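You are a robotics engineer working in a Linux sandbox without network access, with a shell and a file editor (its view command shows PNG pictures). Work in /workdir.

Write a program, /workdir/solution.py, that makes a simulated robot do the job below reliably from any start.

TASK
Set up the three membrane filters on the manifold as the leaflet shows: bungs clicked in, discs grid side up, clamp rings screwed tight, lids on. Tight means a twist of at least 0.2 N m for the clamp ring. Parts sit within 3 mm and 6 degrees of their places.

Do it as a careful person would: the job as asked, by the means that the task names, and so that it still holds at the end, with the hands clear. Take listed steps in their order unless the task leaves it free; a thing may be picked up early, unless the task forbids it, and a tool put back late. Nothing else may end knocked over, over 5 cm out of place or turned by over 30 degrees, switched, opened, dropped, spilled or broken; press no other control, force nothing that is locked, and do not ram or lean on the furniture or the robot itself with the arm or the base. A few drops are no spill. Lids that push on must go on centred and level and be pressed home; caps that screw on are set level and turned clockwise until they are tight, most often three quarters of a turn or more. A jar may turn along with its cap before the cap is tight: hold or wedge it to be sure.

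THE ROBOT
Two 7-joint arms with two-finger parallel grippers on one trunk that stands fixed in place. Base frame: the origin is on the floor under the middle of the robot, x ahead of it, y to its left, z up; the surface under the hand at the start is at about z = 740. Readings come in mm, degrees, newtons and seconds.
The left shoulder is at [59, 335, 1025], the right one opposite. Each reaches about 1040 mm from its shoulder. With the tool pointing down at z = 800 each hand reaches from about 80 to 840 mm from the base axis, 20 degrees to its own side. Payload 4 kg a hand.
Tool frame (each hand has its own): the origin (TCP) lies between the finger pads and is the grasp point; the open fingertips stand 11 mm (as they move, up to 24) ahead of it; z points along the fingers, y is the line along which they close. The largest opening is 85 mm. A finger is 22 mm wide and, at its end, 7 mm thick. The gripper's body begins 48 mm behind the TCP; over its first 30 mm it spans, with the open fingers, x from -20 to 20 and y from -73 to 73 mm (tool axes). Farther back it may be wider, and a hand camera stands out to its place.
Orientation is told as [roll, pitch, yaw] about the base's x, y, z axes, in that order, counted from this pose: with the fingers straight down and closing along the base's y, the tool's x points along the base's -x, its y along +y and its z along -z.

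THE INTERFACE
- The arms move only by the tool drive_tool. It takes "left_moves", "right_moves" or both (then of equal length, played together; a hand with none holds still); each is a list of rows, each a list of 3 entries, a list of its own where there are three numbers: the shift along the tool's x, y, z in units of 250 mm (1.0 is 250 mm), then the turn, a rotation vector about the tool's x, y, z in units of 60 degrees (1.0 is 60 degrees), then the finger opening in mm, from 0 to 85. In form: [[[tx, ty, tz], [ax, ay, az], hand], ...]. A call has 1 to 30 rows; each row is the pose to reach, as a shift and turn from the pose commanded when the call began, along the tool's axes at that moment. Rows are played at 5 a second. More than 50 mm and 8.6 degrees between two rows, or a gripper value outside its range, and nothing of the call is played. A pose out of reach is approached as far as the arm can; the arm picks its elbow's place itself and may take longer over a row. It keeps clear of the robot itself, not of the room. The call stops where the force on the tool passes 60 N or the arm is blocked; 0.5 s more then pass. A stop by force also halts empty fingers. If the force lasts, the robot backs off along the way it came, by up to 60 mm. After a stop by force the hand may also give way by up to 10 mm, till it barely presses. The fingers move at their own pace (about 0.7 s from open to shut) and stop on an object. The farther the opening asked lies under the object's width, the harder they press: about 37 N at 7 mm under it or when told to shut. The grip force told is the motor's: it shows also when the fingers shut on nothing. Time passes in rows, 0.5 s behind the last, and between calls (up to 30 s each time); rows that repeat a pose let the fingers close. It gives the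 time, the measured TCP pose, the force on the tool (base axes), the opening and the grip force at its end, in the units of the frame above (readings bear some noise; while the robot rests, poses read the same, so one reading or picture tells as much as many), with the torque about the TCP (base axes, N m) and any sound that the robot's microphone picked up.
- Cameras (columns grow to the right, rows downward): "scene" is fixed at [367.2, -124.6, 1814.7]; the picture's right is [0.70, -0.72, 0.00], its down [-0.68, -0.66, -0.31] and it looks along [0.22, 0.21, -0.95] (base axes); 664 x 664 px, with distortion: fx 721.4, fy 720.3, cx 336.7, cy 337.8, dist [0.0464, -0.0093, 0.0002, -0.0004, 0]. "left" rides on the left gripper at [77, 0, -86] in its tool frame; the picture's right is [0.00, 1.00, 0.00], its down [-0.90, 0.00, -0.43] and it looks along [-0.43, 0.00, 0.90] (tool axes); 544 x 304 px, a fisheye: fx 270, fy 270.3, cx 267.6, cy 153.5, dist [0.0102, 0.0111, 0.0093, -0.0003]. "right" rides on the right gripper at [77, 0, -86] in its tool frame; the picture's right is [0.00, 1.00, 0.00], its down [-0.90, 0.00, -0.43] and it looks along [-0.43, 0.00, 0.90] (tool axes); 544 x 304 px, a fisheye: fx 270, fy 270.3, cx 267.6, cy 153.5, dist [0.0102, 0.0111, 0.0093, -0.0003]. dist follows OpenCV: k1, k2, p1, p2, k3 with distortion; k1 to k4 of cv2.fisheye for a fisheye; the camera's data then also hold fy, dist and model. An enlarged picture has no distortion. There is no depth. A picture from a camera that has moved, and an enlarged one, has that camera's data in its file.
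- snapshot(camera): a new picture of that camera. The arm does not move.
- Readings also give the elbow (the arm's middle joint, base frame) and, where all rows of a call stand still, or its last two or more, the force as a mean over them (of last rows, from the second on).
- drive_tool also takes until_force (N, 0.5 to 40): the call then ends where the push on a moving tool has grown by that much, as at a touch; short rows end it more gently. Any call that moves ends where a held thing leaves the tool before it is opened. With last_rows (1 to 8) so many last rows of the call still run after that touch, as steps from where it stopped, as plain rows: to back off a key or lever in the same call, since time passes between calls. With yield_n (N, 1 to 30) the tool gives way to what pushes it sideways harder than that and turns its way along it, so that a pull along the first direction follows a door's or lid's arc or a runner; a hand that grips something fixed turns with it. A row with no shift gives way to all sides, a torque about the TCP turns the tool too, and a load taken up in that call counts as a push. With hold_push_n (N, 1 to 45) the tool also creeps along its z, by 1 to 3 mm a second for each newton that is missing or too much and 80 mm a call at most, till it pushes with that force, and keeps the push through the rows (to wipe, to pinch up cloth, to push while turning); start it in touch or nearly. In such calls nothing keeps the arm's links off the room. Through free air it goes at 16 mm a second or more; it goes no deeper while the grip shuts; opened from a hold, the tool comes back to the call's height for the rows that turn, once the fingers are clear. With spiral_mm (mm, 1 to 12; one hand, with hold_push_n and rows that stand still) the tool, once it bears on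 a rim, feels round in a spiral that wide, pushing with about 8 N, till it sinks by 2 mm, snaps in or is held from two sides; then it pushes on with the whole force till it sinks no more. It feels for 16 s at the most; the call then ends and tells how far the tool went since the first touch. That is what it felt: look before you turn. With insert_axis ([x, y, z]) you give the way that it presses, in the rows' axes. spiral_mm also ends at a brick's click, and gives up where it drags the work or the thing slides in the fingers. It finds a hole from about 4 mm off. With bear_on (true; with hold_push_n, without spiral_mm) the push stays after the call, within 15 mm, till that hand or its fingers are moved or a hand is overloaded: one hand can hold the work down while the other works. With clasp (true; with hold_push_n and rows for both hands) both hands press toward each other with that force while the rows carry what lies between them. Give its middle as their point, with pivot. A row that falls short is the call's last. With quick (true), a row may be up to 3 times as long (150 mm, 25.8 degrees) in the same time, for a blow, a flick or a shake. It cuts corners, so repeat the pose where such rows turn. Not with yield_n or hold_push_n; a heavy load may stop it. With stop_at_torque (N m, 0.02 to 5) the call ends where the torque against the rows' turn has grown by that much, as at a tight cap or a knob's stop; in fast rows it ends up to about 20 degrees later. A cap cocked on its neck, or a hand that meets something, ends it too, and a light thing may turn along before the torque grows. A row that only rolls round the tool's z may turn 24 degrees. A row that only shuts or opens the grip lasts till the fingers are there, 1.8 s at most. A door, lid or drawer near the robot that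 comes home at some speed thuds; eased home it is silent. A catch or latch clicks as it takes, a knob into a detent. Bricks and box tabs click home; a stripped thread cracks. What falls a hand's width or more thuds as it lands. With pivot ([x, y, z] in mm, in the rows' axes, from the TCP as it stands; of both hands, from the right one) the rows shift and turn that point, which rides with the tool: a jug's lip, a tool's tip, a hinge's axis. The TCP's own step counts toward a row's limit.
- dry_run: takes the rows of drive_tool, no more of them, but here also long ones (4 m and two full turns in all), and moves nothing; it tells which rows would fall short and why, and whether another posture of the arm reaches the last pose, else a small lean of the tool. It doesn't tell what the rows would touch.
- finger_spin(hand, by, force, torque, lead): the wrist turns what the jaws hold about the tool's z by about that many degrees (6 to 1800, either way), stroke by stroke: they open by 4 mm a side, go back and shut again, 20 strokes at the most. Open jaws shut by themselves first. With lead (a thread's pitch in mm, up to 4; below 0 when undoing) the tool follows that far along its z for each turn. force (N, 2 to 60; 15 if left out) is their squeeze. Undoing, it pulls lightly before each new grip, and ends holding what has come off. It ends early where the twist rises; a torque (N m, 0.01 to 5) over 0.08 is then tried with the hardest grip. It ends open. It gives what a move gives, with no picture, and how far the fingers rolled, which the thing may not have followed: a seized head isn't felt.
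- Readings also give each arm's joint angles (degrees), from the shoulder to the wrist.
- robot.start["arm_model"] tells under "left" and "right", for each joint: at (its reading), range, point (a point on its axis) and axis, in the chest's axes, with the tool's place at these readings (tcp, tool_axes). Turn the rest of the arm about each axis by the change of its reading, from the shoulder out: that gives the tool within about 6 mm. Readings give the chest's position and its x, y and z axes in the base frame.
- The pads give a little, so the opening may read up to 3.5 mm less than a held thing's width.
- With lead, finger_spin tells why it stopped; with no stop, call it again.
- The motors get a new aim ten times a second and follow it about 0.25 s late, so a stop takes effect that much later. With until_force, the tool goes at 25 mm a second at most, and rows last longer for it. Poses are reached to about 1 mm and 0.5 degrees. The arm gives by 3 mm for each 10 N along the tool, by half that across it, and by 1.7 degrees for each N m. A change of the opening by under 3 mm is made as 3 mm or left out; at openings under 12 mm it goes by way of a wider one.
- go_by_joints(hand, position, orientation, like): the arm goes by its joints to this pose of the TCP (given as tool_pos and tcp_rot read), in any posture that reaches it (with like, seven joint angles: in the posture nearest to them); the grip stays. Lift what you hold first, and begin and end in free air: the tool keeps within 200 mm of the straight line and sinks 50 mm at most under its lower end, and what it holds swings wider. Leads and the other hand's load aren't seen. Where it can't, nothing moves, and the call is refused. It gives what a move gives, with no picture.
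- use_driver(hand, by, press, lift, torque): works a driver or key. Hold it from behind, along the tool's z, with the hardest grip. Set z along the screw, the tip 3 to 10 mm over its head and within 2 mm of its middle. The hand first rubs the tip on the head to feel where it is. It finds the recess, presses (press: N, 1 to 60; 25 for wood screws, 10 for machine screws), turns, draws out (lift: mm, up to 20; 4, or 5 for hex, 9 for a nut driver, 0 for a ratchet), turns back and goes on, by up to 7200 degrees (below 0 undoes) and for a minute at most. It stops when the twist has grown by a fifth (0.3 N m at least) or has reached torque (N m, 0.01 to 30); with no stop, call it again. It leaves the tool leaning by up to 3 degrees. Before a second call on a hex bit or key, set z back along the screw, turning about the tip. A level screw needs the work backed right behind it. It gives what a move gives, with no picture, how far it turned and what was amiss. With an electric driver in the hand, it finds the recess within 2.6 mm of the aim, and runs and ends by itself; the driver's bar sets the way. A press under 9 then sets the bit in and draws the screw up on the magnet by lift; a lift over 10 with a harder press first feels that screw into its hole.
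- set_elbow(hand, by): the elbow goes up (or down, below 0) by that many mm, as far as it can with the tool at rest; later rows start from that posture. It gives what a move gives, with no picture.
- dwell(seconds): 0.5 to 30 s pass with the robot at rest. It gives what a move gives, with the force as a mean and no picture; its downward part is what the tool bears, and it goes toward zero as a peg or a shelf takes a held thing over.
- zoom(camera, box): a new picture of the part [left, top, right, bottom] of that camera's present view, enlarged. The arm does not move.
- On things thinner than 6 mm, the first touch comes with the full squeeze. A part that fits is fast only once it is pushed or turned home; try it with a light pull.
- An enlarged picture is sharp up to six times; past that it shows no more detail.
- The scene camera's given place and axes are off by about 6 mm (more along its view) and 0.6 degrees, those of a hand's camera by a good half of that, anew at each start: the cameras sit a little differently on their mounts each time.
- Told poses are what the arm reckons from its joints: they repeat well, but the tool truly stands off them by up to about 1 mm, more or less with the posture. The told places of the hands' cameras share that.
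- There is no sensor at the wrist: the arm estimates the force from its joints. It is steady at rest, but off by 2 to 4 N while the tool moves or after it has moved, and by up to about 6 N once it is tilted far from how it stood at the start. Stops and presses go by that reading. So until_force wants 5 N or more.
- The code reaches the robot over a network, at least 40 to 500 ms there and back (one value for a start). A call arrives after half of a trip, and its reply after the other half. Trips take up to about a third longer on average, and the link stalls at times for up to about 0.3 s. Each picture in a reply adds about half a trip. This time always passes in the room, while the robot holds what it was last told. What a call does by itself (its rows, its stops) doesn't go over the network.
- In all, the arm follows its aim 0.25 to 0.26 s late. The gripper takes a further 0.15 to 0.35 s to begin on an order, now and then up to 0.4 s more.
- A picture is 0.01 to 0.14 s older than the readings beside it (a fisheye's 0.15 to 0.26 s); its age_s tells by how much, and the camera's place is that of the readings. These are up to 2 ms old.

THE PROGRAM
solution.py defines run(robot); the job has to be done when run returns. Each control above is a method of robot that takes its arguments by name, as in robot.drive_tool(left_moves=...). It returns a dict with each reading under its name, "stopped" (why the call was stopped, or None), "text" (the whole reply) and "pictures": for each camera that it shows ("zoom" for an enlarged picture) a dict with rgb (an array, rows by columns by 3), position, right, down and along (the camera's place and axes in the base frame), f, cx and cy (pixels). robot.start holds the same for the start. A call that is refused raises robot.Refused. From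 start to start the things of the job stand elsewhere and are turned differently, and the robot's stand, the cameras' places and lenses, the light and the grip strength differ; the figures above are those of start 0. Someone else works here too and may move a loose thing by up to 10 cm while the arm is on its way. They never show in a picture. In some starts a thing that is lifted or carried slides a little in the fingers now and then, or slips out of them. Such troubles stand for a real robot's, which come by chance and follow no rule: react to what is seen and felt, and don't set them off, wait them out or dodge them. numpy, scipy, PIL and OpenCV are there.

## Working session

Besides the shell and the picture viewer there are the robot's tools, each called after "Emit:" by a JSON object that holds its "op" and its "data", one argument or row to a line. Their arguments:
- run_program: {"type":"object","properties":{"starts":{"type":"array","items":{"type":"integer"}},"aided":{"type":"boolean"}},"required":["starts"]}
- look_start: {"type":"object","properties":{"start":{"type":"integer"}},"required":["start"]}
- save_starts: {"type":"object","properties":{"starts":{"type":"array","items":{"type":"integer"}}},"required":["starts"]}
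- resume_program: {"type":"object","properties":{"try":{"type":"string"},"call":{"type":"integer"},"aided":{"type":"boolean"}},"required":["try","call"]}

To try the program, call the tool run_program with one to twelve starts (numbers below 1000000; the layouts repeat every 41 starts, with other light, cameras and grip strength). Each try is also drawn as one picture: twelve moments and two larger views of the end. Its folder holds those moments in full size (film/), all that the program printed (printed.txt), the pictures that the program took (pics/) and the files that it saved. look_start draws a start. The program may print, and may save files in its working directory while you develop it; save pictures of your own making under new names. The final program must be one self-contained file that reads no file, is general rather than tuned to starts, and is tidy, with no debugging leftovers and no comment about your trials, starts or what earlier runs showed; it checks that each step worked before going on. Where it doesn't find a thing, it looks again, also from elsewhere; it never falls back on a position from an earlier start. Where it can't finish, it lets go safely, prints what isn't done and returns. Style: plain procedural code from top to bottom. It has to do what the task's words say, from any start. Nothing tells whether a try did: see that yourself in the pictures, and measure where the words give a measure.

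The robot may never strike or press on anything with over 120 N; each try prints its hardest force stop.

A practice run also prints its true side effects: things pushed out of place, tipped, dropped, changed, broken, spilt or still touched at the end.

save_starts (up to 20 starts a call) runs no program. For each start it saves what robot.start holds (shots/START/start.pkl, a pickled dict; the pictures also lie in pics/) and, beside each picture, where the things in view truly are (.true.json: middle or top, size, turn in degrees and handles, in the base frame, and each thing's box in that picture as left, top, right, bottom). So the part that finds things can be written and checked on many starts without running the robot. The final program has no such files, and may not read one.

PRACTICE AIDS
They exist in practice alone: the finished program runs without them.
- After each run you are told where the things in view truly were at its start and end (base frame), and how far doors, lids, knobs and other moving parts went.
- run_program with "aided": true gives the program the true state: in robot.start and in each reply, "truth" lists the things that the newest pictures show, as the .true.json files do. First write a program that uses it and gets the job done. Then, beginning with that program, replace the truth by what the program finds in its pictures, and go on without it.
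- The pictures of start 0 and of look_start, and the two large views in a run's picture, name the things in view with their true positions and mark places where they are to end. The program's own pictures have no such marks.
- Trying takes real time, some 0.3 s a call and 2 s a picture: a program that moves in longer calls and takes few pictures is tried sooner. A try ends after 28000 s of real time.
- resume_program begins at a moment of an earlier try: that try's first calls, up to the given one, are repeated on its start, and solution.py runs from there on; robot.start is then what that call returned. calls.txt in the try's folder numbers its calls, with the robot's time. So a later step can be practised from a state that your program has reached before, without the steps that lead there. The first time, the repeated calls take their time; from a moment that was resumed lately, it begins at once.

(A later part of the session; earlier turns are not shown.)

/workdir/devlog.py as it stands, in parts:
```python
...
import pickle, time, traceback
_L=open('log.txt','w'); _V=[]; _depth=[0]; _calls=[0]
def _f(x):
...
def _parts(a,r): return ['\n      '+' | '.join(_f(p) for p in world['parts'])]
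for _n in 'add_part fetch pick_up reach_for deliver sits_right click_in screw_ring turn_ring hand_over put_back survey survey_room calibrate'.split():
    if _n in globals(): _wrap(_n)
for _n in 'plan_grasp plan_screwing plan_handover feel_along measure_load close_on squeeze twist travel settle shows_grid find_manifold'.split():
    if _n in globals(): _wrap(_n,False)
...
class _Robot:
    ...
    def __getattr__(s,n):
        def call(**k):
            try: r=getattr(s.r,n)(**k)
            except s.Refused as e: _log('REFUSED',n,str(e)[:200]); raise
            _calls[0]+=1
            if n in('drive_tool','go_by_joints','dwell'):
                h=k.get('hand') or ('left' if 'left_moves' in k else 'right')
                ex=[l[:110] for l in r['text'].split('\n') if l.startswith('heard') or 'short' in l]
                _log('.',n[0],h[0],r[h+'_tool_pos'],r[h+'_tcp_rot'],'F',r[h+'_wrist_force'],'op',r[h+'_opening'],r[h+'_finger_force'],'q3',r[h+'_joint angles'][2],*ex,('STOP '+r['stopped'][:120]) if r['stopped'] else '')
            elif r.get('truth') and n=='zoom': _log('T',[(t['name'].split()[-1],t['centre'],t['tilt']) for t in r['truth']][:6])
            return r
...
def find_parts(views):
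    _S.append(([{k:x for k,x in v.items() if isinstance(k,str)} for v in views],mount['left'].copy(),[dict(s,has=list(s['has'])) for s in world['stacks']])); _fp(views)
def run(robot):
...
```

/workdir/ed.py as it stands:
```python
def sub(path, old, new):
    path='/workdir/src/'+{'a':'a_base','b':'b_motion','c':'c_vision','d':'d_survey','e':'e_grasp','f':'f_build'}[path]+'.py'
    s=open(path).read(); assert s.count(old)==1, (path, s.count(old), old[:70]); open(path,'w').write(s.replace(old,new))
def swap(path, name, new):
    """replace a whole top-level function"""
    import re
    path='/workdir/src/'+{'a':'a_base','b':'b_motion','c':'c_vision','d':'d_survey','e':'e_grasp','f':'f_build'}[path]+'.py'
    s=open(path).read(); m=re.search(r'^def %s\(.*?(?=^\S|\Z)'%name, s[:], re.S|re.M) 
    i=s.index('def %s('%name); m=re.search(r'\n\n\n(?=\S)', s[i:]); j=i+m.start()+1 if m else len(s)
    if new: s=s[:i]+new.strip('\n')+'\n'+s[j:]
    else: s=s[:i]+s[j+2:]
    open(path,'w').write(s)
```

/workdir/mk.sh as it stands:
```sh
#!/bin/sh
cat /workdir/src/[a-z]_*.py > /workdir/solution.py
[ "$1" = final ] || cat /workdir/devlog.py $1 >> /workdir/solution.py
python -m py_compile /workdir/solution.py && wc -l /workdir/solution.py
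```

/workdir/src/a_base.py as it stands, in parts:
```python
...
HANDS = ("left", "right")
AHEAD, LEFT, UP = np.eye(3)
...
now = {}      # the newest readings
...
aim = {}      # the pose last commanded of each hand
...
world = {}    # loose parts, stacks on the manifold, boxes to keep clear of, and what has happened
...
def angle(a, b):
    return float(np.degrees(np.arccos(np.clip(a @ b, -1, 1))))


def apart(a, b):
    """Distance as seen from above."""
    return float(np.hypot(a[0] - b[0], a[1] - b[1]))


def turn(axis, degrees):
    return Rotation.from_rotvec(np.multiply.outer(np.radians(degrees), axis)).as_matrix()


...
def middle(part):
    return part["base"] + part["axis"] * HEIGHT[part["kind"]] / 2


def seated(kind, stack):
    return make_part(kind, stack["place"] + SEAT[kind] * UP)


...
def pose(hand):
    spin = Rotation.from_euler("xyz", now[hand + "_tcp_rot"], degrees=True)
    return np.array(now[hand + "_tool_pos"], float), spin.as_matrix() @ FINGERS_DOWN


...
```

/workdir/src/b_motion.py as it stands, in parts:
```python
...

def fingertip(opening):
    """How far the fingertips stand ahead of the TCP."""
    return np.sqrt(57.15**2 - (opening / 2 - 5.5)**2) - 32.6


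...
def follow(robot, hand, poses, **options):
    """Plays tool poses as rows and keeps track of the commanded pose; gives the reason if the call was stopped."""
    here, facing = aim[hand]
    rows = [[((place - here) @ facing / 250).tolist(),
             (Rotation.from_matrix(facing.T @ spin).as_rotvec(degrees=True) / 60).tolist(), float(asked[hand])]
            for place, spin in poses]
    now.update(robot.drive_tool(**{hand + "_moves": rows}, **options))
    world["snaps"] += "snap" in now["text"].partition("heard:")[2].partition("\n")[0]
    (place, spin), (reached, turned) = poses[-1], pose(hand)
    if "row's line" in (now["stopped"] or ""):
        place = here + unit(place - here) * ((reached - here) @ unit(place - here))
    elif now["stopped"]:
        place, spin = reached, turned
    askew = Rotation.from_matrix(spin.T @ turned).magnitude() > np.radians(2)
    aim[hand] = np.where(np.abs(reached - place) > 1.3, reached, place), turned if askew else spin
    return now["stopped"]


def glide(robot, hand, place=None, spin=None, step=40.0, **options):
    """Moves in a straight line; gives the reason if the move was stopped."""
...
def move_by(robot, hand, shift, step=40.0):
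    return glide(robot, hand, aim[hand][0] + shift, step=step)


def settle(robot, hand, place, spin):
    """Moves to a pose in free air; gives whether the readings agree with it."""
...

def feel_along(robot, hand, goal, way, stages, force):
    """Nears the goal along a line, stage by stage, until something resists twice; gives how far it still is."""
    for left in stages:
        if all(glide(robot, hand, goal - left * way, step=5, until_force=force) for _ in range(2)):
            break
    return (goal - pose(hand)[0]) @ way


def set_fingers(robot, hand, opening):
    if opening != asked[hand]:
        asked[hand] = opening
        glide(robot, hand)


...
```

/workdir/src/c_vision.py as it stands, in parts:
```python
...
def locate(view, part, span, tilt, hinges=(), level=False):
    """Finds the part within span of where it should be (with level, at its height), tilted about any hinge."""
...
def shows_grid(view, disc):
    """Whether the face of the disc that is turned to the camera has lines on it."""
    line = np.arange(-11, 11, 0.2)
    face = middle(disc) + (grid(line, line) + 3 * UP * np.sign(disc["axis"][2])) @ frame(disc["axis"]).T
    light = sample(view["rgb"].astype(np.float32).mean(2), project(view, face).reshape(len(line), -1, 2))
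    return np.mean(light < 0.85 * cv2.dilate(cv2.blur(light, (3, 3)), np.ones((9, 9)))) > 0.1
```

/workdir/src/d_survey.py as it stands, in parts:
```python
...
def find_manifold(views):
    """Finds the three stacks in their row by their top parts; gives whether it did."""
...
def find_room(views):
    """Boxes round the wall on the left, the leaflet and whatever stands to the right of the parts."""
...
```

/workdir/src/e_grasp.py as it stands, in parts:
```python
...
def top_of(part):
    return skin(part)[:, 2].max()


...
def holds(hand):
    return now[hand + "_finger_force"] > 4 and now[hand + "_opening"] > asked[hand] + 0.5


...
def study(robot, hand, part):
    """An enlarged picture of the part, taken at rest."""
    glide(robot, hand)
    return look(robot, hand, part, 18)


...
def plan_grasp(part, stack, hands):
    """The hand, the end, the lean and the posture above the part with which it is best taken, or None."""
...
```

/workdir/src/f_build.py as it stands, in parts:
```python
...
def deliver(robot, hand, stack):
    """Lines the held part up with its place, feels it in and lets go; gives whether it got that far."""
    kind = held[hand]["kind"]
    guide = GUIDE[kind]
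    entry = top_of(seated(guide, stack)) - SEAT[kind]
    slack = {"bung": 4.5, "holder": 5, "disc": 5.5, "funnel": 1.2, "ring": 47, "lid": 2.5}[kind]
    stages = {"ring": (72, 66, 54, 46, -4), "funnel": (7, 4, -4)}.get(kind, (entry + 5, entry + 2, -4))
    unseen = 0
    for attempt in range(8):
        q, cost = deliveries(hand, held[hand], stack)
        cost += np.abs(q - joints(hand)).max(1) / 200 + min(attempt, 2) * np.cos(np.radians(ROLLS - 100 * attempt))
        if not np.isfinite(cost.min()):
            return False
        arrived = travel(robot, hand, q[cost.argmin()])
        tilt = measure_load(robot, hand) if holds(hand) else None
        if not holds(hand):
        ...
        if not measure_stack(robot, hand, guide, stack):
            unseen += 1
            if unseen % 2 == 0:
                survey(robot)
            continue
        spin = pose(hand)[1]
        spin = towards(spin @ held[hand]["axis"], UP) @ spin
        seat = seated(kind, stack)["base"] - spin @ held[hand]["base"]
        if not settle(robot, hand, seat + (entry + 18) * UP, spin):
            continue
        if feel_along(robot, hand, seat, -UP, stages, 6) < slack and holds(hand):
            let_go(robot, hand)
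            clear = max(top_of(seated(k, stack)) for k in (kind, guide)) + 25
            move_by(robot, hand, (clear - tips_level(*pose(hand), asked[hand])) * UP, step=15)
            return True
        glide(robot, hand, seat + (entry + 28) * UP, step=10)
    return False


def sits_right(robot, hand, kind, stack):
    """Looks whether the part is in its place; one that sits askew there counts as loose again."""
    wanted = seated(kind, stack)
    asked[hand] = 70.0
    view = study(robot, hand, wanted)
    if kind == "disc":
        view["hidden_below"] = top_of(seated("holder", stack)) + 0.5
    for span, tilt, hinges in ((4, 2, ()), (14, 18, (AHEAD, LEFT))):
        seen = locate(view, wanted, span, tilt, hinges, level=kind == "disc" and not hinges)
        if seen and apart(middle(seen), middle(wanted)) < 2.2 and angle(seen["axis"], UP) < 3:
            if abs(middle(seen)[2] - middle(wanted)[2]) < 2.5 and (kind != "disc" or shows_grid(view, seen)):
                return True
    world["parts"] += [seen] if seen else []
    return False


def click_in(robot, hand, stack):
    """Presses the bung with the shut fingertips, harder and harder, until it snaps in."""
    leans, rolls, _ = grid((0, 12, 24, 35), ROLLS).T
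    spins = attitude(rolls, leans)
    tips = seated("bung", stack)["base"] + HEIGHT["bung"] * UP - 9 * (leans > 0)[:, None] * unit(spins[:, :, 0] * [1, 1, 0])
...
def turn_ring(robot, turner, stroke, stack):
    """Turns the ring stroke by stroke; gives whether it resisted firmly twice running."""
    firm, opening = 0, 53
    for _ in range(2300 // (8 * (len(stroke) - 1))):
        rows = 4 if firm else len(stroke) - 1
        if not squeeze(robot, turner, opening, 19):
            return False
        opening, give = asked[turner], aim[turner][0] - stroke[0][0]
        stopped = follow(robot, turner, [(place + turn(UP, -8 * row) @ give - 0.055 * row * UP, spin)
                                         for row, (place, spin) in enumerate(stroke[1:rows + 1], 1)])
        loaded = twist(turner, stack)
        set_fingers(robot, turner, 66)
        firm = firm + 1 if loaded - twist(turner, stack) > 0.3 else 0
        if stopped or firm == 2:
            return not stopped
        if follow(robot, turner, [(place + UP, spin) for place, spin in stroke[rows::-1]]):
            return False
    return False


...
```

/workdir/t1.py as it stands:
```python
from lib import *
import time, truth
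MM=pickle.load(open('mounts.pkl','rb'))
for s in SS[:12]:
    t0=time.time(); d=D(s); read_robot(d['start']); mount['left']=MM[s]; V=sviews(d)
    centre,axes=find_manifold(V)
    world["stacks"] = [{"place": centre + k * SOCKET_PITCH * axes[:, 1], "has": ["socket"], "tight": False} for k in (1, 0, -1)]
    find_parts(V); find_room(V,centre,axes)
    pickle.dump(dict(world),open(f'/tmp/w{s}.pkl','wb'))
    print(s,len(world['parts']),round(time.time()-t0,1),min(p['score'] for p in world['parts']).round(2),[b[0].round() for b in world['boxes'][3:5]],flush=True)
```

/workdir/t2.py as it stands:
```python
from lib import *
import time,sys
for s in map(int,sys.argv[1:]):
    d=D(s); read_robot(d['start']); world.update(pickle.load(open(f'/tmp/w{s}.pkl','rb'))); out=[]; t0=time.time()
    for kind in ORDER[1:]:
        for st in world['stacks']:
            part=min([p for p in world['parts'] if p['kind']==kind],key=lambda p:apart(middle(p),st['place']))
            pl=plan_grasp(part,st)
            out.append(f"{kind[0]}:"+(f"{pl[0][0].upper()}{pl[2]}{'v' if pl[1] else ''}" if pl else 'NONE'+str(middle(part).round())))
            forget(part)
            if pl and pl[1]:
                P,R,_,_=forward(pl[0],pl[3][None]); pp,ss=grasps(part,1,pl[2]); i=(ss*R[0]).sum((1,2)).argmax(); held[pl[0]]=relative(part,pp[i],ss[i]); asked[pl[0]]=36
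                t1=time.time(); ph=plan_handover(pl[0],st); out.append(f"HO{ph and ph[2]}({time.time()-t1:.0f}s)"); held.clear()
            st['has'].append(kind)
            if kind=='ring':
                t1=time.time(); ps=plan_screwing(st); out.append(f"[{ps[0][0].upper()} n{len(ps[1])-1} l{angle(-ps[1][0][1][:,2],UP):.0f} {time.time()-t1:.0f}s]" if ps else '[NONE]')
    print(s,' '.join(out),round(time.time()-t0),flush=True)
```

```bash
cd /workdir && python - <<'E'
import sys; sys.path.insert(0,'/workdir')
from ed import *
sub('f','''        stopped = follow(robot, turner, [(place + turn(UP, -8 * row) @ give - 0.055 * row * UP, spin)
''','''        stopped = follow(robot, turner, [(place + give - 0.055 * row * UP, spin)
''')
swap('b','feel_along','''
def feel_along(robot, hand, goal, way, stages, force):
    """Nears the goal along a line, stage by stage, until something firm is in the way; gives how far it still is."""
    touches = [np.inf]
    for left in stages:
        while glide(robot, hand, goal - left * way, step=5, until_force=force):
            touches.append((goal - pose(hand)[0]) @ way)
            if TOUCHED not in now["stopped"] or touches[-2] - touches[-1] < 1 or len(touches) > 3:
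                return touches[-1]
    return (goal - pose(hand)[0]) @ way
''')
sub('b','''if "row's line" in (now["stopped"] or ""):''','''if TOUCHED in (now["stopped"] or ""):''')
sub('b','''def fingertip(opening):''','''TOUCHED = "changed by as much as was asked"


def fingertip(opening):''')
sub('f','''    stages = {"ring": (72, 66, 54, 46, -4), "funnel": (7, 4, -4)}.get(kind, (entry + 5, entry + 2, -4))
''','''    stages = (53 if kind == "ring" else entry + 4, -4)
''')
sub('f','''        if not settle(robot, hand, seat + (entry + 18) * UP, spin):
            continue
        if feel_along(robot, hand, seat, -UP, stages, 6) < slack and holds(hand):
''','''        lined_up = settle(robot, hand, seat + (entry + 18) * UP, spin)
        if lined_up and feel_along(robot, hand, seat, -UP, stages, 6) < slack or not holds(hand):
''')
swap('f','sits_right','''
def sits_right(robot, hand, kind, stack):
    """Looks whether the part is in its place, if need be twice; one that sits askew there counts as loose again."""
    wanted, askew = seated(kind, stack), []
    set_fingers(robot, hand, 70)
    for again in (False, True):
        if again:
            move_by(robot, hand, 25 * UP + 18 * aim[hand][1][:, 1])
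        view = study(robot, hand, wanted)
        if kind == "disc":
            view["hidden_below"] = top_of(seated("holder", stack)) + 0.5
        for span, tilt, hinges in ((4, 2, ()), (14, 18, (AHEAD, LEFT))):
            seen = locate(view, wanted, span, tilt, hinges, level=kind == "disc" and not hinges)
            if seen and apart(middle(seen), middle(wanted)) < 2.2 and angle(seen["axis"], UP) < 3:
                if abs(middle(seen)[2] - middle(wanted)[2]) < 2.5 and (kind != "disc" or shows_grid(view, seen)):
                    return True
            askew += [seen] if seen and seen["share"] > 0.45 else []
    world["parts"] += sorted(askew, key=lambda part: part["share"])[-1:]
    return False
''')
s=open('devlog.py').read()
s=s.replace("""            _calls[0]+=1
""","""            _calls[0]+=1
            if r.get('t',0)>_LIMIT[0]: raise TimeoutError('dev limit')
""").replace("_calls=[0]","_calls=[0]; _LIMIT=[1900]")
s=s.replace("travel settle shows_grid find_manifold","travel shows_grid find_manifold measure_stack")
s=s.replace("""('STOP '+r['stopped'][:120]) if r['stopped'] else '')""","""('TOUCH' if TOUCHED in r['stopped'] else 'STOP '+r['stopped'][:150]) if r['stopped'] else '')""")
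s=s.replace("""_S.append(([{k:x for k,x in v.items() if isinstance(k,str)} for v in views]""","""_S.append(([{k:x for k,x in v.items() if isinstance(k,str) and k!='smooth'} for v in views]""")
open('devlog.py','w').write(s)
s=open('t1.py').read()
s=s.replace("centre,axes=find_manifold(V)","find_manifold(V)").replace("find_room(V,centre,axes)","find_room(V)").replace("[3:5]","[0:2]")
s='\n'.join(l for l in s.split('\n') if 'world["stacks"] =' not in l)
open('t1.py','w').write(s)
s=open('t2.py').read().replace("plan_grasp(part,st)","plan_grasp(part,st,HANDS)"); open('t2.py','w').write(s)
E
./mk.sh && python t1.py && (python t2.py 0 4 5 7 10 14 > /tmp/a.txt & python t2.py 19 23 26 31 33 37 > /tmp/b.txt; wait; cat /tmp/a.txt /tmp/b.txt)
```

```text
1473 /workdir/solution.py
0 18 14.2 0.85 [array([ 500.,  700., 1000.]), array([1001.,  106.,  825.])]
4 18 14.1 0.83 [array([ 500.,  759., 1000.]), array([827., 141., 825.])]
5 18 14.2 0.83 [array([ 500.,  700., 1000.]), array([872.,  45., 825.])]
7 18 14.8 0.82 [array([ 500.,  708., 1000.]), array([880., 136., 825.])]
10 18 15.0 0.77 [array([ 500.,  758., 1000.]), array([813.,  73., 825.])]
14 18 15.1 0.89 [array([ 500.,  706., 1000.]), array([895., 103., 825.])]
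19 18 14.3 0.85 [array([ 500.,  702., 1000.]), array([899.,  34., 825.])]
23 18 13.6 0.82 [array([ 500.,  706., 1000.]), array([993.,  61., 825.])]
26 18 13.4 0.79 [array([ 500.,  708., 1000.]), array([790.,  91., 825.])]
31 18 13.9 0.95 [array([ 500.,  698., 1000.]), array([971.,  64., 825.])]
33 18 14.4 0.91 [array([ 500.,  700., 1000.]), array([980.,  58., 825.])]
37 18 14.9 0.85 [array([ 500.,  699., 1000.]), array([781.,  76., 825.])]
0 b:L12 b:L24 b:R12 h:L-28 h:L-28 h:L35 d:L12 d:R24 d:R24 f:L12 f:L24 f:R24 r:L24 [L n8 l18 0s] r:R24 [L n8 l26 0s] r:R24 [R n10 l18 0s] l:L12 l:L24 l:R24 5
4 b:L0 b:R0 b:L-14 h:L0 h:L-14v HO0(1s) h:L-14 d:L0 d:L0 d:L-14 f:L0 f:L0 f:R0 r:L0 [L n16 l0 0s] r:L0 [L n16 l0 0s] r:L0 [L n16 l0 0s] l:L0 l:L0 l:L-14 3
5 b:L0 b:L0 b:L0 h:L12v HO24(1s) h:L-14 h:L-14 d:L0 d:L0 d:L-14 f:L12 f:L12 f:L0 r:L0 [L n16 l0 0s] r:L0 [L n16 l0 0s] r:L0 [L n16 l0 0s] l:L0 l:L0 l:R12 3
7 b:L0 b:L0 b:L0 h:L0 h:L0 h:L-14 d:L0 d:L0 d:L0 f:L12 f:L12 f:R12 r:L0 [L n16 l0 0s] r:L0 [L n16 l0 0s] r:L0 [L n16 l0 0s] l:L0 l:L0 l:L0 2
10 b:L0 b:L0 b:L-14 h:L0 h:L-14 h:L-14 d:L0 d:L0 d:L-14 f:L0 f:L0 f:L0 r:L0 [L n13 l0 0s] r:L0 [L n16 l0 0s] r:L0 [L n16 l0 0s] l:L0 l:L0 l:R0 2
14 b:L0 b:L0 b:L-14 h:L0 h:L0 h:L-14v HO12(1s) d:L0 d:L0 d:L0 f:L12 f:L24 f:L12 r:L0 [L n16 l0 0s] r:L0 [L n16 l0 0s] r:L12 [L n16 l0 0s] l:L0 l:L0 l:L-14 3
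19 b:L0 b:L0 b:R0 h:L0v HO24(1s) h:L-28 h:L-14v HO12(1s) d:L0 d:L0 d:L12 f:L12 f:L24 f:L12 r:L0 [L n16 l0 0s] r:L0 [L n16 l0 0s] r:L12 [R n16 l0 0s] l:L0 l:L0 l:L12 4
23 b:L12 b:L12 b:L24 h:L12 h:L12 h:L-28 d:L12 d:L12 d:R24 f:L12 f:R35 f:L24 r:L12 [L n13 l10 0s] r:L12 [L n13 l18 0s] r:L24 [L n6 l18 0s] l:L12 l:L24 l:L-28 4
26 b:L0 b:L-14 b:L-14 h:L0 h:L0 h:L-14 d:L0 d:L-14 d:R-14 f:R0 f:R0 f:L0 r:L0 [L n13 l0 0s] r:L0 [L n13 l0 0s] r:L0 [R n16 l0 0s] l:L0 l:L0 l:R12 3
31 b:L0 b:L0 b:L-14 h:L12 h:L-14 h:L-14 d:L0 d:L12 d:L12 f:L12 f:L24 f:L12 r:L12 [L n16 l0 0s] r:L12 [L n16 l10 0s] r:L12 [L n13 l18 0s] l:L12 l:L12 l:R24 4
33 b:L12 b:L12 b:L-28 h:L24 h:L12 h:L24 d:L12 d:L12 d:R24 f:L24 f:L12 f:L24 r:L12 [L n16 l10 0s] r:L12 [L n13 l18 0s] r:R24 [R n8 l18 0s] l:L12 l:L12 l:L-28 4
37 b:L-14 b:L0 b:L-14 h:L0 h:L0 h:R-28 d:L0 d:L-14 d:L-14 f:L0 f:L0 f:R0 r:L0 [L n13 l0 0s] r:L-14 [L n16 l0 0s] r:L0 [L n16 l0 0s] l:L0 l:L0 l:L0 3
```

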